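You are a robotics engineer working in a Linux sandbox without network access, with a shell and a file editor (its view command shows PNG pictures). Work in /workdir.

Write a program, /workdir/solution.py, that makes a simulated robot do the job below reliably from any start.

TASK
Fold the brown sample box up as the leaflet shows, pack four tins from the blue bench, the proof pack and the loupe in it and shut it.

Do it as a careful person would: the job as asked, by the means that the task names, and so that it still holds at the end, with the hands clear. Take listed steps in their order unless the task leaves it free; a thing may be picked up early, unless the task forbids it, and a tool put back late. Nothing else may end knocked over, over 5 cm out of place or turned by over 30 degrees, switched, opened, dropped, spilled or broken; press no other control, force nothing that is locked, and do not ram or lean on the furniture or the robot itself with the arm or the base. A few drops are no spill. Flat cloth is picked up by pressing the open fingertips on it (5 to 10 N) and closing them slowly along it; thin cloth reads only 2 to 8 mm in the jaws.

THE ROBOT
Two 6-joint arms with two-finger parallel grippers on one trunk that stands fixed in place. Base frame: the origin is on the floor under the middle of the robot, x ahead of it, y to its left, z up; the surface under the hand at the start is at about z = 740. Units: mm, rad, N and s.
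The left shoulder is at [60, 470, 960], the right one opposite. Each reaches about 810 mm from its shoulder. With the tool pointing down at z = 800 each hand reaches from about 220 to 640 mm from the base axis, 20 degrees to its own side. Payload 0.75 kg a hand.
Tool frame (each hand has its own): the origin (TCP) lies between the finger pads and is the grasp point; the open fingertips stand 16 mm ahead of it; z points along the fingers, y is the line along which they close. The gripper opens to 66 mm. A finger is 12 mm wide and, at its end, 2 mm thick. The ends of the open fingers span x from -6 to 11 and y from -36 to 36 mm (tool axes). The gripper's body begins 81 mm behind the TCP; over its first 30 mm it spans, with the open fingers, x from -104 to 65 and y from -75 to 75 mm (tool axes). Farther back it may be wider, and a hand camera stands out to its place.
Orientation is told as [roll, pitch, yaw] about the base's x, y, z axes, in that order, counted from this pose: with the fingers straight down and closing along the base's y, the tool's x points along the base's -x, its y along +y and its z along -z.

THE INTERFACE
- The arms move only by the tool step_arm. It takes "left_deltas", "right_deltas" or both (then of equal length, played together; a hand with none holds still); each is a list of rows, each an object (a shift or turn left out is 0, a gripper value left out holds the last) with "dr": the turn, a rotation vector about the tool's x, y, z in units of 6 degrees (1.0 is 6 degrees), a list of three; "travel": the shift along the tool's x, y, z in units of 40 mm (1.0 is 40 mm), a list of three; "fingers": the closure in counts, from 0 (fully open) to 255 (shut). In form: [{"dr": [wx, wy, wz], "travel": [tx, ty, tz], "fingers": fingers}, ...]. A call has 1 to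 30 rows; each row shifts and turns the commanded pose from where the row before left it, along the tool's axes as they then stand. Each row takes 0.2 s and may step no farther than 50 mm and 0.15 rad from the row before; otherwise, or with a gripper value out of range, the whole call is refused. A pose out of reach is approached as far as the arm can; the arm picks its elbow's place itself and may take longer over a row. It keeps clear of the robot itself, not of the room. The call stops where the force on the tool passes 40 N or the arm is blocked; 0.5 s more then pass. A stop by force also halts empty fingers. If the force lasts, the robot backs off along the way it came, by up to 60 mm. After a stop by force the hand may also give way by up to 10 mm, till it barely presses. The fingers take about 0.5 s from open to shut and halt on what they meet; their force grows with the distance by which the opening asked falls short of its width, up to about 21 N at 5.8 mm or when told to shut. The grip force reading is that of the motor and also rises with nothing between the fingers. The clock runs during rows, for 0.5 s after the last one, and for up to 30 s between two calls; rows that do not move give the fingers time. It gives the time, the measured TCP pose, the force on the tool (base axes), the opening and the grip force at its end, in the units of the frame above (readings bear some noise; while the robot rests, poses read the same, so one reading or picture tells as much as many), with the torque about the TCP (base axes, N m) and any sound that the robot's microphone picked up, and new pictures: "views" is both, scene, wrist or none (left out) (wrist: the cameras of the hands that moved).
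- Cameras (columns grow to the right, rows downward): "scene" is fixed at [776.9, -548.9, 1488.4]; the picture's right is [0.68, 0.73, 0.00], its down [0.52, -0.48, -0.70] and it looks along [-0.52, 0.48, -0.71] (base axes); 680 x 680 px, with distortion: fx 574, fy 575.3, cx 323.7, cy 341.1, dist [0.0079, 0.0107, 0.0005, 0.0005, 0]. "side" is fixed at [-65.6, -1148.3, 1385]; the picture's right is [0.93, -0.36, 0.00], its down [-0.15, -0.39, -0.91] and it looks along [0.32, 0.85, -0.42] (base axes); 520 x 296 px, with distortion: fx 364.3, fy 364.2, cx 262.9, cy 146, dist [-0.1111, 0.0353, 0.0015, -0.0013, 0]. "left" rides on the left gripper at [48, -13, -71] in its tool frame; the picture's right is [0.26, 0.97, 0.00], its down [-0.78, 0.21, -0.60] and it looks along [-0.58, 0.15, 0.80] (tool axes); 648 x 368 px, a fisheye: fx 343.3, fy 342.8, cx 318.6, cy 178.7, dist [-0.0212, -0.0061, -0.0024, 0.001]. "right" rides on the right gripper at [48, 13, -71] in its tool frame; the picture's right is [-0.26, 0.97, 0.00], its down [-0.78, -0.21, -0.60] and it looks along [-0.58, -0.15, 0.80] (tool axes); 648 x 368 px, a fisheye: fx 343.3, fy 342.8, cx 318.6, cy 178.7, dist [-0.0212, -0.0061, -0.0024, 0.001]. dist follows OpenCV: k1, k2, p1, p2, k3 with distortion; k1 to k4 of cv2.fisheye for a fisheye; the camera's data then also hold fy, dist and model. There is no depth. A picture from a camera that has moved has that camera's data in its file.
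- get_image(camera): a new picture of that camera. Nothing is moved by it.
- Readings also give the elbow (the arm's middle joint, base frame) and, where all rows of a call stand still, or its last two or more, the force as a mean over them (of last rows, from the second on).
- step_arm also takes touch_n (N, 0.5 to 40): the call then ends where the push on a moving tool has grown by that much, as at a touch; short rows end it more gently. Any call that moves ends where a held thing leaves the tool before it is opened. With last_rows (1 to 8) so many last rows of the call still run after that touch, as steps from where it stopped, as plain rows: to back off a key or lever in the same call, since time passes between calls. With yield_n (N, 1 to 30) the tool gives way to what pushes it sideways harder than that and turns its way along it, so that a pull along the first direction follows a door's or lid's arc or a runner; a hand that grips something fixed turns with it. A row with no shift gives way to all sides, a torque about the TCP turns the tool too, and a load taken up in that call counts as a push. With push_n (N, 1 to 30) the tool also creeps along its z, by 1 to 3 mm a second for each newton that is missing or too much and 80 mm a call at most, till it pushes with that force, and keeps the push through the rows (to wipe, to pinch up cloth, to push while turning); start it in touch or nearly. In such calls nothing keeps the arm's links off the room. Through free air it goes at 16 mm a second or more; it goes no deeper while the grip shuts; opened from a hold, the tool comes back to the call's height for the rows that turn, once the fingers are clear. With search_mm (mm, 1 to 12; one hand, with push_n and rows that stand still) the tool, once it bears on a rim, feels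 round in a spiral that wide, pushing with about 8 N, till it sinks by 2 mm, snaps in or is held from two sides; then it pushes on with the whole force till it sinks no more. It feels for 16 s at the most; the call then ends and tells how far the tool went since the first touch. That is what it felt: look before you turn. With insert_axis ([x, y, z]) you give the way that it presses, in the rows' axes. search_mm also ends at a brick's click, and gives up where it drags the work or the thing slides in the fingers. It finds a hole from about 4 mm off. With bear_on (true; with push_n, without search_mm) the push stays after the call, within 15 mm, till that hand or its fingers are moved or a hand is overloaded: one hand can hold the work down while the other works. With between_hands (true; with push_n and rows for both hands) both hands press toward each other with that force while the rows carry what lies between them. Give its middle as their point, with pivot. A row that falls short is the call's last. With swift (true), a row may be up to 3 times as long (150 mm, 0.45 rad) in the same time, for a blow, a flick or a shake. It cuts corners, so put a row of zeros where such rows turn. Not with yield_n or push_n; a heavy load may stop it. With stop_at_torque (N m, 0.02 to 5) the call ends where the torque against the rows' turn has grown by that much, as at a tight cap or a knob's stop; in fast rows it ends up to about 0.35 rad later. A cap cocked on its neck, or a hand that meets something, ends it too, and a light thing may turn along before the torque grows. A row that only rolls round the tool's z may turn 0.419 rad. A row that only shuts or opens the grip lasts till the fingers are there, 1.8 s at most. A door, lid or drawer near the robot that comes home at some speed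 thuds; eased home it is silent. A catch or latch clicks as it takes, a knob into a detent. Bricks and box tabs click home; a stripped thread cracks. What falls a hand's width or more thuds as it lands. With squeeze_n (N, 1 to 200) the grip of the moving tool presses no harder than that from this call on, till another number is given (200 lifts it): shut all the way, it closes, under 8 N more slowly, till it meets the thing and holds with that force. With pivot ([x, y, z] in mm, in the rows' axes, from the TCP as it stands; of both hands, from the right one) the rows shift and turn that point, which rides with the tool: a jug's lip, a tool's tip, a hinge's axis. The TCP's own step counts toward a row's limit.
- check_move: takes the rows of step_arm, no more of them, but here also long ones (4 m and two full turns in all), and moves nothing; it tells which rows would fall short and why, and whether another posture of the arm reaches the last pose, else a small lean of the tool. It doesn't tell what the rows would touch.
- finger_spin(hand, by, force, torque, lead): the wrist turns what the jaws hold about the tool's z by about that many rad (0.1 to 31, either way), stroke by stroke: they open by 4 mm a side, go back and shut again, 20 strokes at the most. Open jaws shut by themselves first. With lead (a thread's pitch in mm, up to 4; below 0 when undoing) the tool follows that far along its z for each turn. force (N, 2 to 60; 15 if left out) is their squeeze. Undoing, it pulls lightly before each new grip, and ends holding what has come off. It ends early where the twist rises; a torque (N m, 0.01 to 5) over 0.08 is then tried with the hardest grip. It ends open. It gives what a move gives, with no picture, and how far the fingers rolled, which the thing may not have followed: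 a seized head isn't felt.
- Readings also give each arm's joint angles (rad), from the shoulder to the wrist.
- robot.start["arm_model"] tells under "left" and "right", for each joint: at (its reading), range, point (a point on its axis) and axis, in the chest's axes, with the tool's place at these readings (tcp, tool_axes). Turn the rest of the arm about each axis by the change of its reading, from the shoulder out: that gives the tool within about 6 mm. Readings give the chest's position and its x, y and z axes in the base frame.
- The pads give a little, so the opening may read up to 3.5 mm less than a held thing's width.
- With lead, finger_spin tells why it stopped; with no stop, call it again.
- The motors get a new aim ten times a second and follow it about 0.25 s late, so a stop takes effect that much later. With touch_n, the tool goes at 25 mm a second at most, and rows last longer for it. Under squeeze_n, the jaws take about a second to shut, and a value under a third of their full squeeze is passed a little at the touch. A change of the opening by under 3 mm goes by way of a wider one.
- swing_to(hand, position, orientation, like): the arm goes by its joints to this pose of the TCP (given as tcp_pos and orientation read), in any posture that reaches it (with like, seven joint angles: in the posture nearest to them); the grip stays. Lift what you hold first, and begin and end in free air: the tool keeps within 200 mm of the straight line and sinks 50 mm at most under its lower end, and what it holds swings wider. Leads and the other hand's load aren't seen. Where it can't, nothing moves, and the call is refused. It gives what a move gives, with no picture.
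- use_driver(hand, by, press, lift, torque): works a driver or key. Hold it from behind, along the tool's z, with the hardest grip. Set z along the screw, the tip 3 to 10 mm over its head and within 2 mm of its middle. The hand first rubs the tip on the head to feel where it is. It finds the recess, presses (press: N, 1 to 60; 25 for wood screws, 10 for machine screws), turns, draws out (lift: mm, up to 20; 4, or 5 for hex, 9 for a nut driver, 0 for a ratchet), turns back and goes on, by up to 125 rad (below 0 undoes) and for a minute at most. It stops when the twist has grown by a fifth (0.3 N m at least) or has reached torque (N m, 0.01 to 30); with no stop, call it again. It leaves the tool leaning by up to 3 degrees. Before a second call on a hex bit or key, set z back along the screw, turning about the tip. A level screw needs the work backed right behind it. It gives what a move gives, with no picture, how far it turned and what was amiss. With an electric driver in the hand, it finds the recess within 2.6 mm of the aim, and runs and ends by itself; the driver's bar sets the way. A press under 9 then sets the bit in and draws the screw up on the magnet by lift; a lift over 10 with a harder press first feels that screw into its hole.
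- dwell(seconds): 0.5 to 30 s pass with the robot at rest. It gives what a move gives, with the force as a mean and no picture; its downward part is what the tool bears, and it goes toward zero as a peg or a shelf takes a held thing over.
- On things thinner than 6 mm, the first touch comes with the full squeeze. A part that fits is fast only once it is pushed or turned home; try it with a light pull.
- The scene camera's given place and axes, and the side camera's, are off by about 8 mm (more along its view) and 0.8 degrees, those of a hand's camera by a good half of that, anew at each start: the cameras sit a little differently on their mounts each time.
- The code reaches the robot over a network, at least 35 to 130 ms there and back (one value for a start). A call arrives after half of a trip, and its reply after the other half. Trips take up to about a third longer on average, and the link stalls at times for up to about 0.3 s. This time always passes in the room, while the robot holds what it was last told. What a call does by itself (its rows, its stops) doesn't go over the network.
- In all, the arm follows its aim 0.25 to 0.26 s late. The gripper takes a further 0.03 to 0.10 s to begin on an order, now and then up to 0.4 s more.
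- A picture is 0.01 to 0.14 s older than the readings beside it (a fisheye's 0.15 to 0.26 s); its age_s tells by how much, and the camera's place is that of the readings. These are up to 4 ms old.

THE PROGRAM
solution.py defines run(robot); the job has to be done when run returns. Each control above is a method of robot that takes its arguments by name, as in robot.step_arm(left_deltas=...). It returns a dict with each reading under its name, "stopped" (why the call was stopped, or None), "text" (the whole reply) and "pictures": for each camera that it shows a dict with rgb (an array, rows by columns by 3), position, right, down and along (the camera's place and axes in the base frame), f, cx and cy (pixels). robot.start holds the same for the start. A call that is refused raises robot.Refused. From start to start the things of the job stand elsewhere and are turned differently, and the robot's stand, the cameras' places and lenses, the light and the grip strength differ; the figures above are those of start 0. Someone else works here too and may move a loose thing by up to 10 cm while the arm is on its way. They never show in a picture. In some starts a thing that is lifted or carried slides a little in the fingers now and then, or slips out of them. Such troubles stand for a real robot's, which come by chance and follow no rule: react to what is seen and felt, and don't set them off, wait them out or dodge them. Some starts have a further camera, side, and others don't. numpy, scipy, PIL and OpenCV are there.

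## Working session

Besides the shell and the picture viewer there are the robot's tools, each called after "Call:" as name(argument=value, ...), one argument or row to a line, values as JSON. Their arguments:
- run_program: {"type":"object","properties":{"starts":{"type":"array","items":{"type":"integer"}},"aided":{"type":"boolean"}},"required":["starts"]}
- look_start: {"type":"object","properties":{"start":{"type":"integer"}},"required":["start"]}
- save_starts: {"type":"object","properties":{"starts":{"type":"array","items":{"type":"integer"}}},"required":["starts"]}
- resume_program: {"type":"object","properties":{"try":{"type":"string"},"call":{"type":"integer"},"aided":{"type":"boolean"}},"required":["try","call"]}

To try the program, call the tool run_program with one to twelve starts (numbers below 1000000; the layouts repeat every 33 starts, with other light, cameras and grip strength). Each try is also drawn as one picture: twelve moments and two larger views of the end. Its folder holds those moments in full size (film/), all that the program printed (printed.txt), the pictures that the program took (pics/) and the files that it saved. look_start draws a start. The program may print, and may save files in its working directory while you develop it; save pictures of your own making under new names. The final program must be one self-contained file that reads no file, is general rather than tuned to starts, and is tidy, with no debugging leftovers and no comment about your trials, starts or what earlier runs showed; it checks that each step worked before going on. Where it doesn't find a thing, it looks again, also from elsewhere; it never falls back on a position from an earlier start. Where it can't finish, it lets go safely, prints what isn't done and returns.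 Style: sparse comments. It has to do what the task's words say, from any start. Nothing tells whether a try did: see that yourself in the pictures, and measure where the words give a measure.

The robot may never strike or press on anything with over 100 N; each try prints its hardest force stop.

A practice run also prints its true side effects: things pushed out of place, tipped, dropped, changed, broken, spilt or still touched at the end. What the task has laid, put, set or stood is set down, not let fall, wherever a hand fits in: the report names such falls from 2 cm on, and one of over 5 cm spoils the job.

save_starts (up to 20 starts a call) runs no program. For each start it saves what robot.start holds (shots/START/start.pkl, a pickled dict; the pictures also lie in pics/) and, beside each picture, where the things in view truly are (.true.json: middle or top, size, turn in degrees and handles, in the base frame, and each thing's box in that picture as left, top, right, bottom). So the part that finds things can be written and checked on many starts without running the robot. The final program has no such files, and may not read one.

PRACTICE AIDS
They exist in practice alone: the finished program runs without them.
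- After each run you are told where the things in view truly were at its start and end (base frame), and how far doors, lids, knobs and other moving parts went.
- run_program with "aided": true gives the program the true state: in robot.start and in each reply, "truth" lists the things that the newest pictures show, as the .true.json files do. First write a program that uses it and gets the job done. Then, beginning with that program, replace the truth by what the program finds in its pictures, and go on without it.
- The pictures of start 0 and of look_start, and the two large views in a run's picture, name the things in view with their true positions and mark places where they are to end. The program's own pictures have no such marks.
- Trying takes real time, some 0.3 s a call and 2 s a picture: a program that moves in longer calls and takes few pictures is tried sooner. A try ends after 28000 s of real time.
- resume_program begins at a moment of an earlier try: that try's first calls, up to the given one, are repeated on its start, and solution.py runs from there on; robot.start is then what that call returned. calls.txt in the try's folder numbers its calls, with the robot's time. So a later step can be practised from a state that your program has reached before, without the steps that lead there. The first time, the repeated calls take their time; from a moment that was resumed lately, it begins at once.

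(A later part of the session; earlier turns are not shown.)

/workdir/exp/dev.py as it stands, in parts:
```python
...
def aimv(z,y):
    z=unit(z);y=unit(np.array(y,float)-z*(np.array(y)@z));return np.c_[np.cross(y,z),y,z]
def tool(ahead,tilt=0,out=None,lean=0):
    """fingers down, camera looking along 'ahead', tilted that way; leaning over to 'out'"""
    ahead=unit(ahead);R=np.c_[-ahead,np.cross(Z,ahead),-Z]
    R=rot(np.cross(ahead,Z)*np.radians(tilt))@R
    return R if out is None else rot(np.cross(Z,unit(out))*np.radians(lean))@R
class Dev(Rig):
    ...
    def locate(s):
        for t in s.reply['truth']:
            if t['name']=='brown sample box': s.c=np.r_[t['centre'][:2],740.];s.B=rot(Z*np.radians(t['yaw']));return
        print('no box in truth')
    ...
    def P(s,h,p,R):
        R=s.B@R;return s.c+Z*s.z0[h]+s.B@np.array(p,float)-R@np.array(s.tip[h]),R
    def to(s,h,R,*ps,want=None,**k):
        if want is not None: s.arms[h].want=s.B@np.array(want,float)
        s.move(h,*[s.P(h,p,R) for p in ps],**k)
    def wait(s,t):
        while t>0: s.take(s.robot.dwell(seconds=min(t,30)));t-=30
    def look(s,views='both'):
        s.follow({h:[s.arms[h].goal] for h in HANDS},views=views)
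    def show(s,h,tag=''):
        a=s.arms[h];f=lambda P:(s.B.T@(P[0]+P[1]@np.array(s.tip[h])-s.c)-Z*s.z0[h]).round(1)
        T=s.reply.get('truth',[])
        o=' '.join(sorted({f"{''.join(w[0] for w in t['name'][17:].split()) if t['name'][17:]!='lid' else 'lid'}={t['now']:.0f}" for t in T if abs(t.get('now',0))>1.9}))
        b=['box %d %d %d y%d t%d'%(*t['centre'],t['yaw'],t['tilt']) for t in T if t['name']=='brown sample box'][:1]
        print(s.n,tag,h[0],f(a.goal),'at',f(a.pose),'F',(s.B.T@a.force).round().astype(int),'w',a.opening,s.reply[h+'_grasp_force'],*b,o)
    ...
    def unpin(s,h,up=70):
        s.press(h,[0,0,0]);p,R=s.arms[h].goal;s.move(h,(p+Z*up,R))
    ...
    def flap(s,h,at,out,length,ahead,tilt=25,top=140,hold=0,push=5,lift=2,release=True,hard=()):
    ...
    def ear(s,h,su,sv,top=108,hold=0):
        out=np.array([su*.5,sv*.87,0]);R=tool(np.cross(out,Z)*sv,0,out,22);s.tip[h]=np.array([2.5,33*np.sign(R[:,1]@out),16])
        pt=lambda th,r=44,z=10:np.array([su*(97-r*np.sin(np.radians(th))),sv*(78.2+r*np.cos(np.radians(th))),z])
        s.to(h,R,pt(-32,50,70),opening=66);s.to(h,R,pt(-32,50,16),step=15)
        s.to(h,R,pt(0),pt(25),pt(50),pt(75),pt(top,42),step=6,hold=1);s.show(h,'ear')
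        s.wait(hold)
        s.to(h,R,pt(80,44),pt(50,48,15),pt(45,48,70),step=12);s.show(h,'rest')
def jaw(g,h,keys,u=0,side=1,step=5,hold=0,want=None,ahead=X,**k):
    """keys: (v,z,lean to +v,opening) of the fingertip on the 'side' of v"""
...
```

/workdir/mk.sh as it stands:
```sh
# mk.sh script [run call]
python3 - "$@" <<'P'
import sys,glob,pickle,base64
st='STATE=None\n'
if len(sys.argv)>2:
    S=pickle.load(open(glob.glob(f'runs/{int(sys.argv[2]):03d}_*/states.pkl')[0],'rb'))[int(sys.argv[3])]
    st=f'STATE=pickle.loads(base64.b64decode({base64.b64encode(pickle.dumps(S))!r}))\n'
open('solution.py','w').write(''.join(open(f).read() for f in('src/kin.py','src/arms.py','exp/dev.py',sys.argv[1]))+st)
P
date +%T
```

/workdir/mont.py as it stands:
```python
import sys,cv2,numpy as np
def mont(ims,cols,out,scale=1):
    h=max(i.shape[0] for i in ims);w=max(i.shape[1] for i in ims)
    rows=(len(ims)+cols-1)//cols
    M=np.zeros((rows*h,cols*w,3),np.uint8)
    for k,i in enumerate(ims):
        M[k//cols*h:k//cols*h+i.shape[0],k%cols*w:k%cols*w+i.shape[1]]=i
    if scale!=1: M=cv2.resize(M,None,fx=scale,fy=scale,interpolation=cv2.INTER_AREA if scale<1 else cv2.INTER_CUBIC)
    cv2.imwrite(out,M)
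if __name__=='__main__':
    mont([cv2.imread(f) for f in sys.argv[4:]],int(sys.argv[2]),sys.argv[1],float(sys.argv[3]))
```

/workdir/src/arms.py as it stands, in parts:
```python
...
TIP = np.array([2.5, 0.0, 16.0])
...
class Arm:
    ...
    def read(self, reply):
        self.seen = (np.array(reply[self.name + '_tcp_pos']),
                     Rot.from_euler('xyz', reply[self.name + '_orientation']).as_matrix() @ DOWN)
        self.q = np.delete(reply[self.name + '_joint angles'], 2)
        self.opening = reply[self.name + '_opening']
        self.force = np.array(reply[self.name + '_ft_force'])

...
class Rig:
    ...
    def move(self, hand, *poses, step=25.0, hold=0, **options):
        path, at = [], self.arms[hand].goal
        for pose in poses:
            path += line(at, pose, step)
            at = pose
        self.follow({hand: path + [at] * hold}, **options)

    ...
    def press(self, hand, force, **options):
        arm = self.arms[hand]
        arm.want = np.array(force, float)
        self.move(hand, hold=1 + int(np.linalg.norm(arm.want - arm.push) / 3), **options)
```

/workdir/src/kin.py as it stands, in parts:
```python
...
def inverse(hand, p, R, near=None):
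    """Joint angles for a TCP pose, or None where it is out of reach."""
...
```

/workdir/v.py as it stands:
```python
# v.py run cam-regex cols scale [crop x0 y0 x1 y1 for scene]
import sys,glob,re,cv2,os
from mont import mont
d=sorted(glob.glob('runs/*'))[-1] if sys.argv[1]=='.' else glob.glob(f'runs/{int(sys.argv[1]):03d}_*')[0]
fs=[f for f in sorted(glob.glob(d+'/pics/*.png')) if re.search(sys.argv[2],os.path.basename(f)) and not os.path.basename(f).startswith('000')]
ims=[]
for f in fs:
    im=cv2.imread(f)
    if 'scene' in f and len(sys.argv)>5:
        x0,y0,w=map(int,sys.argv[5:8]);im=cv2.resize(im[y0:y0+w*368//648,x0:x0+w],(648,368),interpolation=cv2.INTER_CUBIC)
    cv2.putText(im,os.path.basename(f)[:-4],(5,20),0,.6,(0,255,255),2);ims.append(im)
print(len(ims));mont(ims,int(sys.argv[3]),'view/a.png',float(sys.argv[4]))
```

View /workdir/start0/pics/000_scene.png

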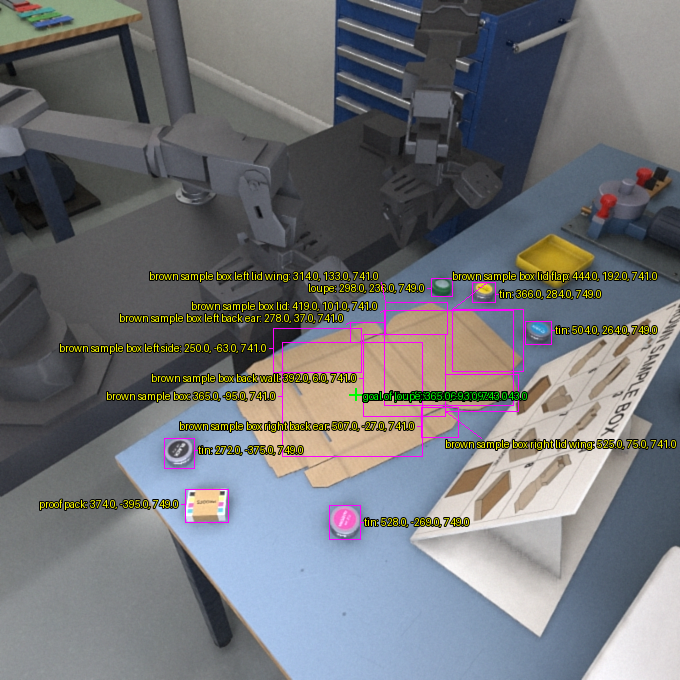

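```bash
cd /workdir && cat runs/026_start24/printed.txt; ls runs/026_start24 runs/026_start24/pics view; python3 v.py 26 'scene|right|left' 2 1 220 320 240; cat shots/24/pics/*scene*.true.json | head -c 5000
```

```text
80  r [ -0. -85.  79.] at [  0.7 -89.1  75.3] F [-8 -7  2] w 66.0 0.0 box 418 -73 741 y-1 t0 fw=55 iw=2 lfe=73 rbe=-15 rfe=75 wt=62
81  r [  0. -53.  72.] at [  1.2 -58.   69.1] F [-10  -8   2] w 65.6 0.0 box 418 -73 741 y-1 t0 fw=77 iw=4 lfe=97 rbe=-15 rfe=95 wt=66
82  r [ -0. -43.  60.] at [  1.4 -45.2  60. ] F [-8 -7  7] w 66.0 0.1 box 418 -73 741 y-1 t0 fw=87 iw=6 lfe=109 rbe=-15 rfe=105 wt=70
83  r [  0. -40.  46.] at [  1.4 -40.   46.8] F [-5 -5  7] w 66.0 0.0 box 418 -73 741 y-1 t0 fw=91 iw=8 lfe=101 rbe=-15 rfe=96 wt=84
84  r [ -0. -41.  36.] at [  1.8 -41.9  37.1] F [-9 -8  5] w 42.8 0.0 box 418 -73 741 y-1 t0 fw=88 iw=11 lfe=90 rbe=-15 rfe=90 wt=97
85  r [ -0. -46.  26.] at [  2.2 -45.7  28.4] F [-8 -7  8] w 38.1 0.7 box 418 -73 741 y-1 t0 fw=88 iw=25 lfe=90 rbe=-15 rfe=90 wt=98
86  r [ -0. -54.  18.] at [  1.3 -55.8  18.2] F [3 4 1] w 28.6 5.2 box 418 -73 741 y-1 t0 fw=89 iw=53 lfe=90 rbe=-15 rfe=90 wt=96
87  r [ -0. -62.  13.] at [  1.3 -60.9  16. ] F [1 2 9] w 21.8 3.6 box 418 -73 741 y-1 t0 fw=89 iw=60 lfe=90 rbe=-15 rfe=90 wt=98
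88  r [ -0. -72.  11.] at [  0.9 -67.4  15.8] F [ 9 10 -1] w 18.7 30.9 box 418 -73 741 y-1 t0 fw=88 iw=73 lfe=90 rbe=-15 rfe=90 wt=89
89  r [ -0. -72.  11.] at [  0.8 -67.8  15.7] F [ 9  8 -1] w 18.0 32.1 box 418 -73 741 y-1 t0 fw=88 iw=77 lfe=90 rbe=-15 rfe=90 wt=86
90  r [ -0. -72.  11.] at [  0.4 -67.   16. ] F [-2  0  0] w 39.8 0.2 box 418 -74 741 y-1 t0 fw=87 iw=64 lfe=89 rbe=-15 rfe=89 wt=83
91  r [ -0. -50.  90.] at [ -0.7 -50.7  86.8] F [ 1  0 -7] w 65.6 0.0 box 418 -74 741 y-1 t0 fw=48 iw=40 lfe=81 rbe=-15 rfe=83 wt=56
runs/026_start24:
calls.txt
film
film.png
pics
printed.txt
solution.py
states.pkl

runs/026_start24/pics:
116_right.json
116_right.png
116_scene.json
116_scene.png
118_right.json
118_right.png
118_scene.json
118_scene.png

view:
a.png
b.png
4
{"time_s": 0.0, "things": [{"name": "brown sample box", "centre": [358.0, -62.0, 741.0], "size": [193.0, 163.0, 3.0], "yaw": -2.0, "tilt": 0, "foot_top_z": [740.0, 743.0], "box": [278, 358, 418, 482]}, {"name": "tin", "centre": [462.0, -279.0, 749.0], "size": [43.0, 43.0, 19.0], "yaw": -76.0, "tilt": 0, "foot_top_z": [740.0, 759.0], "box": [482, 404, 511, 432]}, {"name": "brown sample box inside", "top": [358.0, -60.0, 743.0], "size": [166.0, 126.0], "yaw": -2.0}, {"name": "tin", "centre": [549.0, -331.0, 749.0], "size": [43.0, 43.0, 19.0], "yaw": 8.0, "tilt": 0, "foot_top_z": [740.0, 759.0], "box": [527, 379, 555, 406]}, {"name": "tin", "centre": [270.0, 390.0, 749.0], "size": [43.0, 43.0, 19.0], "yaw": 169.0, "tilt": 0, "foot_top_z": [740.0, 759.0], "box": [93, 339, 120, 363]}, {"name": "tin", "centre": [610.0, 250.0, 749.0], "size": [43.0, 43.0, 19.0], "yaw": -110.0, "tilt": 0, "foot_top_z": [740.0, 759.0], "box": [260, 255, 281, 274]}, {"name": "proof pack", "centre": [386.0, -320.0, 749.0], "size": [55.0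, 40.0, 18.0], "yaw": 150.0, "tilt": 0, "foot_top_z": [740.0, 758.0], "box": [483, 444, 528, 484]}, {"name": "loupe", "centre": [537.0, 337.0, 749.0], "size": [40.0, 40.0, 19.0], "yaw": 175.0, "tilt": 0, "foot_top_z": [740.0, 759.0], "box": [206, 263, 226, 283]}, {"name": "brown sample box inner wall", "centre": [353.0, -217.0, 741.0], "handles": [[353.0, -232.0, 741.0]], "moves": "turns", "axis": [-1.0, 0.03, 0.0], "pivot": [354.0, -195.0, 741.0], "now": 0.0, "shut_open": [90.0, 0.0], "box": [397, 407, 469, 507]}, {"name": "brown sample box wall top", "centre": [354.0, -192.0, 741.0], "moves": "turns", "axis": [-1.0, 0.03, 0.0], "pivot": [354.0, -189.0, 741.0], "now": -0.0, "shut_open": [90.0, 0.0], "box": [395, 405, 445, 495]}, {"name": "brown sample box front wall", "centre": [355.0, -166.0, 741.0], "moves": "turns", "axis": [-1.0, 0.03, 0.0], "pivot": [355.0, -144.0, 741.0], "now": -0.0, "shut_open": [90.0, 0.0], "box": [367, 394, 444, 496]}, {"name": "brown sample box lid", "centre": [363.0, 141.0, 741.0], "moves": "turns", "axis": [1.0, -0.03, 0.0], "pivot": [361.0, 65.0, 741.0], "now": 0.0, "shut_open": [90.0, 0.0], "box": [184, 320, 313, 424]}, {"name": "brown sample box left lid wing", "centre": [254.0, 147.0, 741.0], "handles": [[243.0, 158.0, 741.0]], "moves": "turns", "axis": [0.03, 1.0, 0.0], "pivot": [271.0, 144.0, 741.0], "now": 0.0, "shut_open": [90.0, 0.0], "box": [180, 388, 254, 429]}, {"name": "brown sample box back wall", "centre": [360.0, 42.0, 741.0], "moves": "turns", "axis": [1.0, -0.03, 0.0], "pivot": [360.0, 20.0, 741.0], "now": -0.0, "shut_open": [90.0, 0.0], "box": [254, 349, 336, 437]}, {"name": "brown sample box right front ear", "centre": [474.0, -172.0, 741.0], "handles": [[469.0, -194.0, 741.0]], "moves": "turns", "axis": [-1.0, 0.03, 0.0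], "pivot": [475.0, -143.0, 741.0], "now": -0.0, "shut_open": [90.0, 0.0], "box": [417, 376, 456, 406]}, {"name": "brown sample box left back ear", "centre": [242.0, 45.0, 741.0], "handles": [[251.0, 64.0, 741.0]], "moves": "turns", "axis": [1.0, -0.03, 0.0], "pivot": [240.0, 19.0, 741.0], "now": 0.0, "shut_open": [90.0, 0.0], "box": [242, 426, 278, 457]}]}
```

View /workdir/view/a.png

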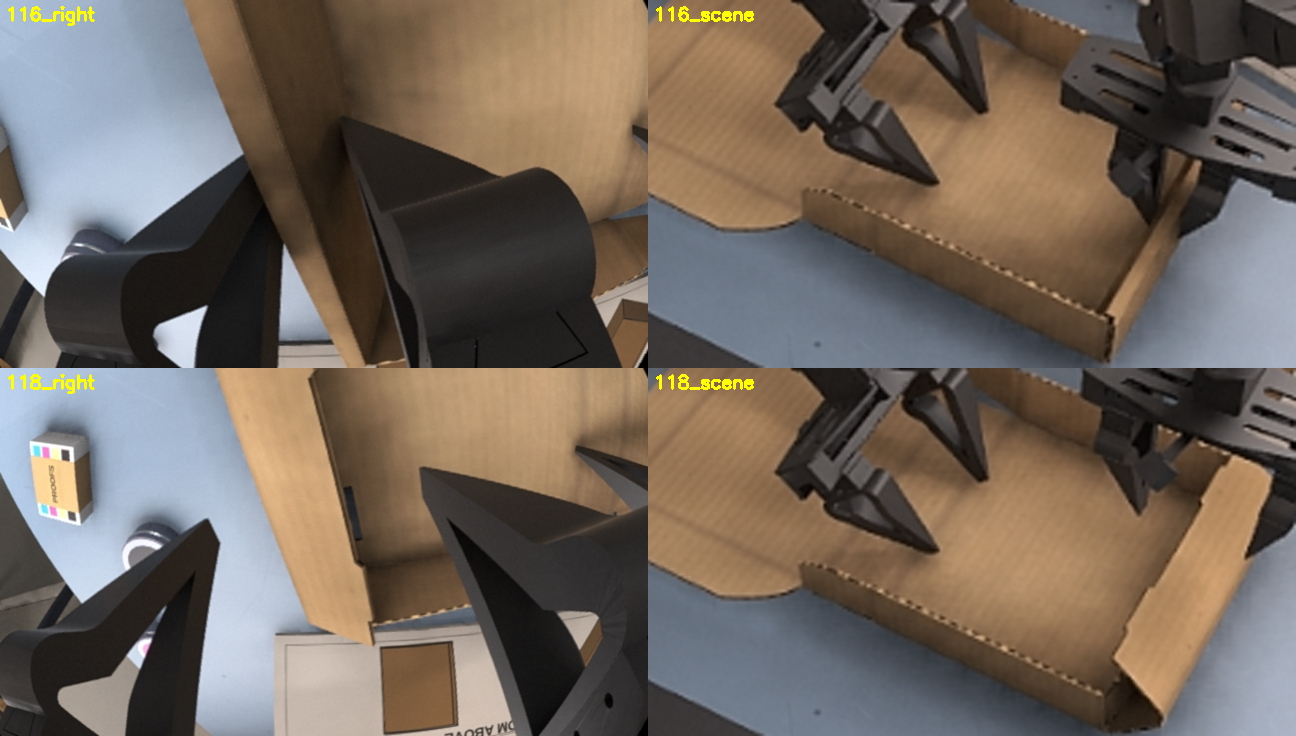

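```bash
cd /workdir && cat runs/025_start24/printed.txt | cut -c1-170 | tail -28; cat > exp/e15.py <<'E'
def script(g):
    h='right'
    for key in((-85,79,-15,66),(-53,72,-15,66),(-43,60,-15,66),(-40,46,-15,66),(-41,36,-8,43),(-46,26,-4,38),(-53,16,0,31),(-56,7,0,27)):
        jaw(g,h,[key])
    g.show(h)
    jaw(g,h,[(-72,7,0,11)]);g.show(h)
    g.move(h,opening=0,hold=3);g.show(h)
    for k in range(2):
        g.move(h,opening=24,hold=2);g.show(h)
        g.move(h,opening=0,hold=3);g.show(h)
    g.look()
    g.move(h,opening=40,hold=3);g.show(h)
    jaw(g,h,[(-50,90,0,66)],step=15,views='both');g.show(h)
E
sh mk.sh exp/e15.py 25 79
```

```text
25 16 r [ 67.  -30.   21.1] at [ 65.5 -31.1  20.8] F [11  1  9] w 66.0 box 407 -74 741 y-4 t0 rbe=-18 rfe=-18 rs=143
27 rest r [108.4 -30.   79.6] at [106.7 -30.6  75.7] F [ 1  0 -7] w 66.0 box 406 -75 741 y-4 t0 rbe=-15 rfe=-15 rs=88
40 60 r [-114.4  -30.    32.8] at [-121.8  -30.2   27.8] F [-14 -10   3] w 66.0 box 415 -73 741 y-2 t0 ls=42 rbe=-15 rs=88
42 top r [-67.  -30.   21.1] at [-68.9 -28.6  20.8] F [-9 -5 10] w 66.0 box 415 -72 741 y-2 t0 ls=135 rbe=-15 rs=88
43 10 r [-67.  -30.   21.1] at [-67.1 -28.6  19.1] F [-8 -1 14] w 66.0 box 415 -72 741 y-2 t0 lbe=-9 lfe=-9 ls=139 rbe=-15 rs=88
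45 rest r [-108.4  -30.    79.6] at [-108.8  -30.    76.8] F [ 0  1 -8] w 66.0 box 416 -72 741 y-2 t0 ls=84 rbe=-15 rs=88
48 ear r [-57.1 -65.2  10. ] at [-57.5 -67.6   7.1] F [-7 -8  2] w 66.0 box 416 -72 741 y-2 t0 lfe=113 ls=82 rbe=-15 rs=88
49 rest r [ -63.1 -112.1   70. ] at [ -62.6 -111.6   69. ] F [ 1  2 -7] w 66.0 box 416 -72 741 y-2 t0 lfe=56 rbe=-15 rs=88
52 ear r [ 57.1 -65.2  10. ] at [ 56.4 -68.9   6.4] F [-11  -8   2] w 66.0 box 416 -72 741 y-2 t0 rbe=-15 rfe=110 rs=89
53 rest r [  63.1 -112.1   70. ] at [  62.2 -112.6   67.1] F [ 1  1 -8] w 66.0 box 416 -72 741 y-2 t0 rbe=-15 rfe=55 rs=83
72 60 r [ -10.  -124.2   75.3] at [ -11.5 -119.9   74.1] F [-7 -9  1] w 66.0 box 418 -73 741 y-1 t0 fw=54 iw=10 lfe=73 rbe=-15 rfe=75 wt=12
73 top r [-10.  -84.4  85.6] at [-11.4 -83.9  83.2] F [ -9 -11   2] w 66.0 box 418 -73 741 y-1 t0 fw=82 iw=7 lfe=86 rbe=-15 rfe=87 wt=9
74  r [ -0. -85.  42.] at [  0.7 -85.1  41.6] F [-7 -9  3] w 10.5 box 418 -73 741 y-1 t0 fw=86 lfe=88 rbe=-15 rfe=88 wt=2
75  r [  -0.  -119.8   13.1] at [  -0.4 -122.4   11.9] F [-8 -7  7] w 9.5 box 418 -73 741 y-1 t0 fw=12 iw=9 lfe=56 rbe=-15 rfe=55 wt=86
77  r [  -0.  -108.8   30.7] at [  -0.6 -110.7   28.9] F [11  9 -5] w 9.2 box 418 -73 741 y-1 t0 fw=35 iw=2 lfe=59 rbe=-15 rfe=62 wt=56
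78 rest r [ -0. -95. 105.] at [ -1.3 -94.6 103.5] F [10  9 -4] w 30.3 box 418 -73 741 y-1 t0 fw=35 rbe=-15 rfe=62 wt=49
79  r [  -0. -125.   70.] at [  -1.7 -126.4   68.5] F [1 0 4] w 66.0 box 418 -73 741 y-1 t0 fw=35 lfe=59 rbe=-15 rfe=62 wt=49
80  r [ -0. -85.  76.] at [  1.1 -89.5  73.2] F [-9 -8  2] w 66.0 box 418 -73 741 y-1 t0 fw=56 iw=2 lfe=73 rbe=-15 rfe=76 wt=62
81  r [  0. -56.  70.] at [  1.3 -60.8  67.5] F [-8 -8  3] w 65.6 box 418 -73 741 y-1 t0 fw=77 iw=4 lfe=96 rbe=-15 rfe=94 wt=67
82  r [  0. -47.  58.] at [  1.4 -47.2  58.7] F [-3 -4  7] w 66.0 box 418 -73 741 y-1 t0 fw=88 iw=6 lfe=111 rbe=-15 rfe=107 wt=70
83  r [ -0. -46.  46.] at [  1.7 -44.7  47.7] F [-2 -1  7] w 66.0 box 418 -73 741 y-1 t0 fw=88 iw=8 lfe=98 rbe=-15 rfe=94 wt=85
84  r [ -0. -47.  42.] at [  2.  -50.5  42.5] F [-10 -11   8] w 37.4 box 418 -73 741 y-1 t0 fw=82 iw=13 lfe=89 rbe=-15 rfe=89 wt=94
85  r [ -0. -54.  30.] at [  2.4 -52.8  33.5] F [-8 -7  8] w 33.7 box 418 -73 741 y-1 t0 fw=85 iw=34 lfe=89 rbe=-15 rfe=89 wt=88
86  r [  0. -62.  22.] at [  3.1 -60.4  27.8] F [-7 -8 11] w 22.4 box 418 -73 741 y-1 t0 fw=89 iw=46 lfe=90 rbe=-15 rfe=90 wt=98
87  r [ -0. -72.  18.] at [  3.1 -68.5  26.8] F [ 2  3 18] w 16.3 box 418 -73 741 y-1 t0 fw=89 iw=61 lfe=90 rbe=-15 rfe=90 wt=97
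88  r [ -0. -72.  18.] at [  3.2 -68.6  26.8] F [ 2  3 17] w 16.0 box 418 -73 741 y-1 t0 fw=89 iw=61 lfe=90 rbe=-15 rfe=90 wt=97
89  r [ -0. -72.  18.] at [  2.7 -67.9  27.1] F [-3 -2  1] w 40.1 box 418 -73 741 y-1 t0 fw=87 iw=46 lfe=89 rbe=-15 rfe=89 wt=90
90  r [ -0. -50.  90.] at [ -1.1 -50.2  87. ] F [ 1  2 -6] w 66.0 box 418 -73 741 y-1 t0 fw=47 iw=31 lfe=80 rbe=-15 rfe=83 wt=55
22:51:06
```

Call:
resume_program(
  try="025_start24",
  call=79,
  aided=true,
)

```text
start 24: the program ran to its end; ended at 192 s after 19 calls; force stops 0; side effects: ink box is still touched; picture: runs/027_start24/film.png
truly, at the start (base frame, mm): brown sample box middle [358.0, -62.0, 741.0], turned -2.0 degrees; tin middle [462.0, -279.0, 749.0], turned -76.0 degrees; brown sample box inside top [358.0, -60.0, 743.0], turned -2.0 degrees; tin middle [549.0, -331.0, 749.0], turned 8.0 degrees; tin middle [270.0, 390.0, 749.0], turned 169.0 degrees; tin middle [610.0, 250.0, 749.0], turned -110.0 degrees; proof pack middle [386.0, -320.0, 749.0], turned 150.0 degrees; loupe middle [537.0, 337.0, 749.0], turned 175.0 degrees; brown sample box inner wall middle [353.0, -217.0, 741.0], turned to 0.0 degrees (shut 90.0, open 0.0); brown sample box wall top middle [354.0, -192.0, 741.0], turned to -0.0 degrees (shut 90.0, open 0.0); brown sample box front wall middle [355.0, -166.0, 741.0], turned to -0.0 degrees (shut 90.0, open 0.0); brown sample box lid middle [363.0, 141.0, 741.0], turned to 0.0 degrees (shut 90.0, open 0.0); brown sample box left lid wing middle [254.0, 147.0, 741.0], turned to 0.0 degrees (shut 90.0, open 0.0); brown sample box back wall middle [360.0, 42.0, 741.0], turned to -0.0 degrees (shut 90.0, open 0.0); brown sample box right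 front ear middle [474.0, -172.0, 741.0], turned to -0.0 degrees (shut 90.0, open 0.0); brown sample box left back ear middle [242.0, 45.0, 741.0], turned to 0.0 degrees (shut 90.0, open 0.0)
truly, at the end (base frame, mm): brown sample box middle [419.0, -73.0, 741.0], turned -1.0 degrees; tin middle [462.0, -280.0, 749.0], turned -76.0 degrees; brown sample box inside top [419.0, -71.0, 743.0], turned -1.0 degrees; tin middle [549.0, -331.0, 749.0], turned 8.0 degrees; tin middle [270.0, 390.0, 749.0], turned 169.0 degrees; tin middle [610.0, 250.0, 749.0], turned -110.0 degrees; proof pack middle [386.0, -320.0, 749.0], turned 150.0 degrees; loupe middle [537.0, 337.0, 749.0], turned 175.0 degrees; brown sample box back wall middle [421.0, 31.0, 742.0], turned to 0.3 degrees (shut 90.0, open 0.0); brown sample box wall top middle [417.0, -152.0, 787.0], turned to 78.8 degrees (shut 90.0, open 0.0); brown sample box inner wall middle [417.0, -148.0, 766.0], turned to 100.1 degrees (shut 90.0, open 0.0); brown sample box front wall middle [417.0, -155.0, 764.0], turned to 89.5 degrees (shut 90.0, open 0.0); brown sample box left back ear middle [324.0, 33.0, 764.0], turned to -0.4 degrees (shut 90.0, open 0.0); brown sample box right front ear middle [485.0, -153.0, 764.0], turned to 89.6 degrees (shut 90.0, open 0.0); brown sample box right back ear middle [524.0, 27.0, 764.0], turned to -14.8 degrees (shut 90.0, open 0.0); brown sample box left front ear middle [349.0, -150.0, 764.0], turned to 89.6 degrees (shut 90.0, open 0.0)
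truly, parts that move: brown sample box inner wall turns from 90 (shut) to 0 (open) degrees: 0 at the start, 0 to 109.4 on the way, 100.1 at the end; brown sample box wall top turns from 90 (shut) to 0 (open) degrees: -0 at the start, -0 to 98.1 on the way, 78.8 at the end; brown sample box front wall turns from 90 (shut) to 0 (open) degrees: -0 at the start, -0 to 89.9 on the way, 89.5 at the end; brown sample box lid turns from 90 (shut) to 0 (open) degrees: 0 at the start, 0 to 0 on the way, 0 at the end; brown sample box left lid wing turns from 90 (shut) to 0 (open) degrees: 0 at the start, 0 to 0 on the way, 0 at the end; brown sample box back wall turns from 90 (shut) to 0 (open) degrees: -0 at the start, -0 to 0.6 on the way, 0.3 at the end; brown sample box right front ear turns from 90 (shut) to 0 (open) degrees: -0 at the start, -0 to 106.6 on the way, 89.6 at the end; brown sample box left back ear turns from 90 (shut) to 0 (open) degrees: 0 at the start, -0.4 to 0 on the way, -0.4 at the end
(left the tool)
(left the tool)
89  r [  0. -56.   7.] at [  1.8 -56.9  10.7] F [-1 -1  7] w 25.5 2.0 box 419 -74 741 y-1 t0 fw=89 iw=59 lfe=90 rbe=-15 rfe=90 wt=98
90  r [ -0. -72.   7.] at [  1.5 -68.4  13. ] F [ 9 10 -4] w 16.0 25.4 box 419 -73 742 y-1 t0 fw=89 iw=91 lfe=90 rbe=-15 rfe=90 wt=77
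91  r [ -0. -72.   7.] at [  1.8 -71.8  12.3] F [10 10 -4] w 8.5 20.4 box 419 -73 741 y-1 t0 fw=90 iw=109 lfe=90 rbe=-15 rfe=90 wt=71
92  r [ -0. -72.   7.] at [  2.1 -72.1  12.3] F [3 3 1] w 24.5 0.1 box 419 -73 741 y-1 t0 fw=90 iw=109 lfe=90 rbe=-15 rfe=90 wt=70
93  r [ -0. -72.   7.] at [  1.9 -71.9  12.3] F [-1 -1  0] w 8.2 31.7 box 419 -73 742 y-1 t0 fw=90 iw=106 lfe=90 rbe=-15 rfe=90 wt=75
94  r [ -0. -72.   7.] at [  2.4 -72.1  12.3] F [2 3 0] w 24.1 0.1 box 419 -73 741 y-1 t0 fw=90 iw=102 lfe=90 rbe=-15 rfe=90 wt=77
95  r [ -0. -72.   7.] at [  2.1 -71.9  12.3] F [-2 -2  0] w 8.2 31.3 box 419 -73 742 y-1 t0 fw=90 iw=102 lfe=90 rbe=-15 rfe=90 wt=78
97  r [ -0. -72.   7.] at [  1.7 -71.5  12.3] F [-3 -2 -1] w 40.5 0.0 box 419 -73 741 y-1 t0 fw=90 iw=100 lfe=90 rbe=-15 rfe=90 wt=79
98  r [ -0. -50.  90.] at [ -0.6 -50.6  90.2] F [ 1  1 -6] w 66.0 0.1 box 419 -73 741 y-1 t0 fw=90 iw=100 lfe=90 rbe=-15 rfe=90 wt=79
```

```bash
cd /workdir; tail -12 runs/027_start24/calls.txt | cut -c1-250; cat > exp/e16.py <<'E'
def script(g):
    h='right'
    R=tool(X);g.tip[h]=TIP
    g.to(h,tool(Y),[0,-76,70],opening=0);R=tool(Y)
    g.to(h,R,[0,-76,49],step=5);g.show(h)
    for f in(6,12,18,24,30):
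        g.to(h,R,want=[0,0,-f],hold=4);g.show(h,f)
        print([l for l in g.reply['text'].split('\n') if not l.startswith(('left','right','chest','time'))])
    g.unpin(h,40);g.show(h);g.look()
E
sh mk.sh exp/e16.py 27 98
```

```text
87 178.6 s step_arm
88 179.7 s step_arm
89 180.5 s step_arm
90 181.7 s step_arm
91 182.8 s step_arm
92 184.2 s step_arm
93 185.6 s step_arm
94 186.7 s step_arm
95 188.1 s step_arm
96 188.8 s step_arm
97 190.3 s step_arm
98 192.0 s step_arm
22:52:45
```

Call:
resume_program(
  try="027_start24",
  call=98,
  aided=true,
)

```text
start 24: the program ran to its end; ended at 209 s after 10 calls; force stops 0; side effects: ink box is still touched; picture: runs/028_start24/film.png
truly, at the start (base frame, mm): brown sample box middle [358.0, -62.0, 741.0], turned -2.0 degrees; tin middle [462.0, -279.0, 749.0], turned -76.0 degrees; brown sample box inside top [358.0, -60.0, 743.0], turned -2.0 degrees; tin middle [549.0, -331.0, 749.0], turned 8.0 degrees; tin middle [270.0, 390.0, 749.0], turned 169.0 degrees; tin middle [610.0, 250.0, 749.0], turned -110.0 degrees; proof pack middle [386.0, -320.0, 749.0], turned 150.0 degrees; loupe middle [537.0, 337.0, 749.0], turned 175.0 degrees; brown sample box inner wall middle [353.0, -217.0, 741.0], turned to 0.0 degrees (shut 90.0, open 0.0); brown sample box wall top middle [354.0, -192.0, 741.0], turned to -0.0 degrees (shut 90.0, open 0.0); brown sample box front wall middle [355.0, -166.0, 741.0], turned to -0.0 degrees (shut 90.0, open 0.0); brown sample box lid middle [363.0, 141.0, 741.0], turned to 0.0 degrees (shut 90.0, open 0.0); brown sample box left lid wing middle [254.0, 147.0, 741.0], turned to 0.0 degrees (shut 90.0, open 0.0); brown sample box back wall middle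 [360.0, 42.0, 741.0], turned to -0.0 degrees (shut 90.0, open 0.0); brown sample box right front ear middle [474.0, -172.0, 741.0], turned to -0.0 degrees (shut 90.0, open 0.0); brown sample box left back ear middle [242.0, 45.0, 741.0], turned to 0.0 degrees (shut 90.0, open 0.0)
truly, at the end (base frame, mm): brown sample box middle [419.0, -73.0, 741.0], turned -1.0 degrees; tin middle [462.0, -280.0, 749.0], turned -76.0 degrees; brown sample box inside top [419.0, -72.0, 743.0], turned -1.0 degrees; tin middle [549.0, -331.0, 749.0], turned 8.0 degrees; tin middle [270.0, 390.0, 749.0], turned 169.0 degrees; tin middle [610.0, 250.0, 749.0], turned -110.0 degrees; proof pack middle [386.0, -320.0, 749.0], turned 150.0 degrees; loupe middle [537.0, 337.0, 749.0], turned 175.0 degrees; brown sample box back wall middle [421.0, 31.0, 742.0], turned to 0.3 degrees (shut 90.0, open 0.0); brown sample box wall top middle [417.0, -152.0, 786.0], turned to 91.2 degrees (shut 90.0, open 0.0); brown sample box inner wall middle [417.0, -148.0, 764.0], turned to 87.9 degrees (shut 90.0, open 0.0); brown sample box front wall middle [417.0, -155.0, 764.0], turned to 89.3 degrees (shut 90.0, open 0.0); brown sample box left back ear middle [324.0, 33.0, 764.0], turned to -0.4 degrees (shut 90.0, open 0.0); brown sample box right back ear middle [524.0, 27.0, 764.0], turned to -14.8 degrees (shut 90.0, open 0.0); brown sample box right front ear middle [485.0, -153.0, 764.0], turned to 89.6 degrees (shut 90.0, open 0.0); brown sample box left front ear middle [349.0, -150.0, 764.0], turned to 89.6 degrees (shut 90.0, open 0.0)
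truly, parts that move: brown sample box inner wall turns from 90 (shut) to 0 (open) degrees: 0 at the start, 0 to 109.4 on the way, 87.9 at the end; brown sample box wall top turns from 90 (shut) to 0 (open) degrees: -0 at the start, -0 to 98.1 on the way, 91.2 at the end; brown sample box front wall turns from 90 (shut) to 0 (open) degrees: -0 at the start, -0 to 89.9 on the way, 89.3 at the end; brown sample box lid turns from 90 (shut) to 0 (open) degrees: 0 at the start, 0 to 0 on the way, 0 at the end; brown sample box left lid wing turns from 90 (shut) to 0 (open) degrees: 0 at the start, 0 to 0 on the way, 0 at the end; brown sample box back wall turns from 90 (shut) to 0 (open) degrees: -0 at the start, -0 to 0.6 on the way, 0.3 at the end; brown sample box right front ear turns from 90 (shut) to 0 (open) degrees: -0 at the start, -0 to 106.6 on the way, 89.6 at the end; brown sample box left back ear turns from 90 (shut) to 0 (open) degrees: 0 at the start, -0.4 to 0 on the way, -0.4 at the end
100  r [ -0. -76.  49.] at [ -0.2 -76.4  50.2] F [1 2 4] w 0.0 25.2 box 419 -73 741 y-1 t0 fw=90 iw=100 lfe=90 rbe=-15 rfe=90 wt=79
101 SOUND ['click, click']
101 6 r [ -0. -76.  49.] at [ -0.6 -77.1  48.5] F [-1 -1  9] w 0.0 25.7 box 419 -73 741 y-1 t0 fw=89 iw=98 lfe=90 rbe=-15 rfe=90 wt=81
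['heard: click, click']
102 12 r [ -0. -76.  49.] at [ -0.6 -77.1  48. ] F [ 1  1 16] w 0.0 24.9 box 419 -73 741 y-1 t0 fw=89 iw=95 lfe=90 rbe=-15 rfe=90 wt=84
[]
103 18 r [ -0. -76.  49.] at [ -0.7 -77.1  47.5] F [ 4  4 21] w 0.0 24.6 box 419 -73 741 y-1 t0 fw=89 iw=90 lfe=90 rbe=-15 rfe=90 wt=89
[]
104 24 r [ -0. -76.  49.] at [ -0.5 -77.2  47.2] F [ 6  5 30] w 0.0 25.0 box 419 -73 741 y-1 t0 fw=89 iw=88 lfe=90 rbe=-15 rfe=90 wt=91
[]
105 30 r [ -0. -76.  49.] at [ -0.4 -77.3  47.1] F [ 5  5 35] w 0.0 25.2 box 419 -73 741 y-1 t0 fw=89 iw=88 lfe=90 rbe=-15 rfe=90 wt=91
[]
107  r [ -0. -76.  89.] at [ -0.9 -76.5  90.4] F [ 1  1 -6] w 0.0 25.2 box 419 -73 741 y-1 t0 fw=89 iw=88 lfe=90 rbe=-15 rfe=90 wt=91
```

```bash
cd /workdir; cat > exp/lid.py <<'E'
def ang(g,name):
    for t in g.reply['truth']:
        if t['name']=='brown sample box '+name: g.ang[name]=t['now']
    return g.ang.get(name,0.)
def dirv(deg): return np.array([0,np.cos(np.radians(deg)),np.sin(np.radians(deg))])
def wingpose(g,h,s,bw,lid,phi,along=104,r=21,sign=1,back=0):
    d=dirv(bw+lid);m=dirv(bw+lid+90);f=np.radians(phi)
    w=s*X*np.cos(f)+m*np.sin(f);n=-s*X*np.sin(f)+m*np.cos(f)
    R=aimv(-Z+n*n[2],n*sign)
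    p=np.array([s*92.1,81.5,1.4])+45*dirv(bw)+along*d+r*w
    g.tip[h]=TIP
    return g.P(h,p-R[:,2]*back,R)
def wing(g,s,top,sign,hold=5):
    h='left';bw,lid=ang(g,'back wall'),ang(g,'lid');P=lambda phi,**k:wingpose(g,h,s,bw,lid,phi,sign=sign,**k)
    g.move(h,P(0,back=110),opening=66);g.move(h,P(0),step=15);g.show(h,'at')
    g.move(h,opening=0,hold=2);g.show(h,'grip')
    g.move(h,*[P(f) for f in range(15,91,15)]);g.show(h,90)
    g.move(h,*[P(f) for f in np.linspace(90,top,4)[1:]],hold=1,views='both');g.show(h,'top')
    g.wait(hold)
    g.move(h,*[P(f) for f in np.linspace(top,80,4)[1:]]);g.move(h,opening=30,hold=2);g.move(h,P(80,back=110));g.show(h,'rest')
E
cat exp/lid.py > exp/e17.py; cat >> exp/e17.py <<'E'
def script(g):
    h='right';g.locate();g.tip[h]=TIP;R=tool(X)
    g.to(h,R,[0,-78.2,75],opening=40);g.to(h,R,[0,-78.2,15],step=12);g.move(h,opening=0,hold=2);g.press(h,[0,0,-8]);g.show(h)
    h='left';g.unpin(h)
    g.ear(h,-1,1);g.ear(h,1,1);g.locate()
    R=g.flap(h,[0,81.5],[0,1,0],233.5,[1,0,0],tilt=0,top=98,push=3,lift=.5,release=False,hold=3);g.look();g.show(h)
    arc=lambda th,r:np.array([0,81.5,1.4])+r*dirv(th)
    g.to(h,R,arc(75,224),arc(55,224),arc(42,228),arc(45,270),want=[0,0,0]);g.look();g.show(h,'rest')
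    wing(g,1,120,SG[0])
    wing(g,-1,140,SG[1]);g.look()
SG=(1,1)
E
for sg in "1,1" "1,-1" "-1,1" "-1,-1"; do sed -i "s/^SG=.*/SG=($sg)/" exp/e17.py; cat src/kin.py src/arms.py exp/dev.py exp/lid.py > /tmp/t.py; done; cat >> /tmp/t.py <<'E'
class G: pass
g=G();g.c=np.array([419,-73,740.]);g.B=np.eye(3);g.tip={};g.z0={'left':0};g.P=lambda h,p,R:Dev.P(g,h,p,R)
for s in(1,-1):
  for sign in(1,-1):
    print(s,sign)
    for phi,back in((0,110),(0,0),(45,0),(90,0),(140,0)):
        q=inverse('left',*wingpose(g,'left',s,50,0,phi,sign=sign,back=back));print('  ',phi,None if q is None else np.degrees(q).round())
E
python3 /tmp/t.py
```

```text
1 1
   0 [  18.   31.   75.   42.   66. -176.]
   0 [  26.   42.   71.   44.   56. -177.]
   45 None
   90 [ 40.  61.  23.   0.  96. 130.]
   140 [40. 30. 87.  2. 33. 86.]
1 -1
   0 [18. 32. 73. 42. 67.  4.]
   0 [26. 43. 69. 44. 56.  4.]
   45 None
   90 [ 40.  65.  15.   0. 100. -50.]
   140 [ 41.  30.  87.   1.  33. -93.]
-1 1
   0 [  33.   -5.  127.   49.   46. -179.]
   0 [ 43.  13. 123.  66.  31. 168.]
   45 [ 62.  13. 115. -22.  30. -49.]
   90 [ 55.  27.  85.  -0.  68. -35.]
   140 [ 40.  31.  85.  31.  71. -20.]
-1 -1
   0 [ 32.  -4. 126.  49.  46.   1.]
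   0 [ 42.  14. 123.  65.  31. -12.]
   45 [ 61.  12. 115. -22.  29. 130.]
   90 [ 55.  27.  86.  -0.  67. 145.]
   140 [ 40.  30.  87.  31.  70. 160.]
```

```bash
cd /workdir && python3 - <<'E'
for f in('exp/lid.py','exp/e17.py','/tmp/t.py'):
    s=open(f).read()
    s=s.replace("R=aimv(-Z+n*n[2],n*sign)","t=np.radians(np.interp(phi,[50,135],[0,28]));R=aimv(-d*np.cos(t)-w*np.sin(t),n*sign)")
    open(f,'w').write(s)
E
python3 /tmp/t.py
```

```text
1 1
   0 [  18.   31.   75.   42.   66. -176.]
   0 [  26.   42.   71.   44.   56. -177.]
   45 [ 27.  42.  71.  44.  56. 140.]
   90 [ 32.  42.  65.  26.  61. 112.]
   140 [40. 30. 87.  3. 33. 86.]
1 -1
   0 [18. 32. 73. 42. 67.  4.]
   0 [26. 43. 69. 44. 56.  4.]
   45 [ 27.  42.  69.  43.  56. -39.]
   90 [ 32.  42.  63.  26.  62. -67.]
   140 [ 41.  30.  87.   2.  33. -93.]
-1 1
   0 [  33.   -5.  127.   49.   46. -179.]
   0 [ 43.  13. 123.  66.  31. 168.]
   45 [  44.   14.  120.   62.   32. -141.]
   90 [ 47.  17. 107.  29.  39. -63.]
   140 [ 40.  31.  86.  31.  70. -20.]
-1 -1
   0 [ 32.  -4. 126.  49.  46.   1.]
   0 [ 42.  14. 123.  65.  31. -12.]
   45 [ 43.  14. 120.  62.  32.  38.]
   90 [ 47.  16. 108.  30.  39. 116.]
   140 [ 40.  30.  87.  31.  70. 160.]
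```

```bash
cd /workdir && sed -i "s/^SG=.*/SG=(-1,-1)/" exp/e17.py && sh mk.sh exp/e17.py 28 107
```

```text
22:56:20
```

Call:
resume_program(
  try="028_start24",
  call=107,
  aided=true,
)

```text
start 24: the program ran to its end; ended at 232 s after 10 calls; force stops 0; side effects: ink box front is still touched; ink box inner is still touched; picture: runs/029_start24/film.png
truly, at the start (base frame, mm): brown sample box middle [358.0, -62.0, 741.0], turned -2.0 degrees; tin middle [462.0, -279.0, 749.0], turned -76.0 degrees; brown sample box inside top [358.0, -60.0, 743.0], turned -2.0 degrees; tin middle [549.0, -331.0, 749.0], turned 8.0 degrees; tin middle [270.0, 390.0, 749.0], turned 169.0 degrees; tin middle [610.0, 250.0, 749.0], turned -110.0 degrees; proof pack middle [386.0, -320.0, 749.0], turned 150.0 degrees; loupe middle [537.0, 337.0, 749.0], turned 175.0 degrees; brown sample box inner wall middle [353.0, -217.0, 741.0], turned to 0.0 degrees (shut 90.0, open 0.0); brown sample box wall top middle [354.0, -192.0, 741.0], turned to -0.0 degrees (shut 90.0, open 0.0); brown sample box front wall middle [355.0, -166.0, 741.0], turned to -0.0 degrees (shut 90.0, open 0.0); brown sample box lid middle [363.0, 141.0, 741.0], turned to 0.0 degrees (shut 90.0, open 0.0); brown sample box left lid wing middle [254.0, 147.0, 741.0], turned to 0.0 degrees (shut 90.0, open 0.0); brown sample box back wall middle [360.0, 42.0, 741.0], turned to -0.0 degrees (shut 90.0, open 0.0); brown sample box right front ear middle [474.0, -172.0, 741.0], turned to -0.0 degrees (shut 90.0, open 0.0); brown sample box left back ear middle [242.0, 45.0, 741.0], turned to 0.0 degrees (shut 90.0, open 0.0)
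truly, at the end (base frame, mm): brown sample box middle [418.0, -74.0, 742.0], turned -1.0 degrees; tin middle [462.0, -280.0, 749.0], turned -76.0 degrees; brown sample box inside top [418.0, -72.0, 743.0], turned -1.0 degrees; tin middle [549.0, -331.0, 749.0], turned 8.0 degrees; tin middle [270.0, 390.0, 749.0], turned 169.0 degrees; tin middle [610.0, 250.0, 749.0], turned -110.0 degrees; proof pack middle [386.0, -320.0, 749.0], turned 150.0 degrees; loupe middle [537.0, 337.0, 749.0], turned 175.0 degrees; brown sample box inner wall middle [416.0, -149.0, 764.0], turned to 89.3 degrees (shut 90.0, open 0.0); brown sample box front wall middle [416.0, -156.0, 764.0], turned to 89.8 degrees (shut 90.0, open 0.0); brown sample box wall top middle [416.0, -152.0, 786.0], turned to 91.3 degrees (shut 90.0, open 0.0); brown sample box right front ear middle [484.0, -154.0, 764.0], turned to 89.6 degrees (shut 90.0, open 0.0); brown sample box left back ear middle [345.0, 22.0, 764.0], turned to 52.6 degrees (shut 90.0, open 0.0); brown sample box back wall middle [421.0, 30.0, 742.0], turned to -0.2 degrees (shut 90.0, open 0.0); brown sample box right side middle [515.0, -76.0, 764.0], turned to 89.9 degrees (shut 90.0, open 0.0); brown sample box left side middle [322.0, -72.0, 764.0], turned to 91.7 degrees (shut 90.0, open 0.0)
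truly, parts that move: brown sample box inner wall turns from 90 (shut) to 0 (open) degrees: 0 at the start, 0 to 100.1 on the way, 89.3 at the end; brown sample box wall top turns from 90 (shut) to 0 (open) degrees: -0 at the start, -0 to 91.3 on the way, 91.3 at the end; brown sample box front wall turns from 90 (shut) to 0 (open) degrees: -0 at the start, -0 to 89.8 on the way, 89.8 at the end; brown sample box lid turns from 90 (shut) to 0 (open) degrees: 0 at the start, 0 to 0 on the way, 0 at the end; brown sample box left lid wing turns from 90 (shut) to 0 (open) degrees: 0 at the start, 0 to 0 on the way, 0 at the end; brown sample box back wall turns from 90 (shut) to 0 (open) degrees: -0 at the start, -0.2 to 0.4 on the way, -0.2 at the end; brown sample box right front ear turns from 90 (shut) to 0 (open) degrees: -0 at the start, -0 to 89.6 on the way, 89.6 at the end; brown sample box left back ear turns from 90 (shut) to 0 (open) degrees: 0 at the start, -0.4 to 105.9 on the way, 52.6 at the end
111  r [ -0.  -78.2  15. ] at [ -1.  -78.3  17.1] F [-2 -1 14] w 8.5 32.2 box 418 -74 741 y-2 t0 fw=90 iw=89 rbe=-15 rfe=90 rs=90 wt=91
116 ear l [-57.1  65.2  10. ] at [-53.8  69.    5.5] F [-7 11  3] w 66.0 0.1 box 418 -74 742 y-1 t0 fw=90 iw=89 lbe=106 ls=92 rfe=90 rs=90 wt=91
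117 rest l [-63.1 112.1  70. ] at [-61.7 112.7  67. ] F [ 1 -1 -7] w 66.0 0.0 box 418 -74 742 y-1 t0 fw=90 iw=89 lbe=53 ls=92 rfe=90 rs=90 wt=91
EXC Trouble("a pose is out of the left arm's reach") [323, 350, 308, 259, 215, 190, 153]
117  l [ 86.2 121.   70. ] at [-61.7 112.7  67. ] F [ 1 -1 -7] w 66.0 0.0 box 418 -74 742 y-1 t0 fw=90 iw=89 lbe=53 ls=92 rfe=90 rs=90 wt=91
117  r [ -0.  -78.2  15. ] at [ -1.  -78.4  17.1] F [-1  1 14] w 8.5 32.1 box 418 -74 742 y-1 t0 fw=90 iw=89 lbe=53 ls=92 rfe=90 rs=90 wt=91
```

```bash
cd /workdir && cat exp/lid.py > exp/e18.py; cat >> exp/e18.py <<'E'
def script(g):
    h='right';a=g.arms[h];g.press(h,[0,0,0]);g.move(h,(a.goal[0]+[-10,30,0],a.goal[1]),step=8);g.press(h,[0,0,-8]);g.locate();g.show(h)
    h='left'
    g.ear(h,1,1);g.locate()
    R=g.flap(h,[0,81.5],[0,1,0],233.5,[1,0,0],tilt=0,top=98,push=3,lift=.5,release=False,hold=3);g.look();g.show(h)
    arc=lambda th,r:np.array([0,81.5,1.4])+r*dirv(th)
    g.to(h,R,arc(75,224),arc(55,224),arc(42,228),arc(45,270),want=[0,0,0]);g.look();g.show(h,'rest')
    wing(g,1,120,-1)
    wing(g,-1,140,-1);g.look()
E
sh mk.sh exp/e18.py 29 117
```

```text
22:58:25
```

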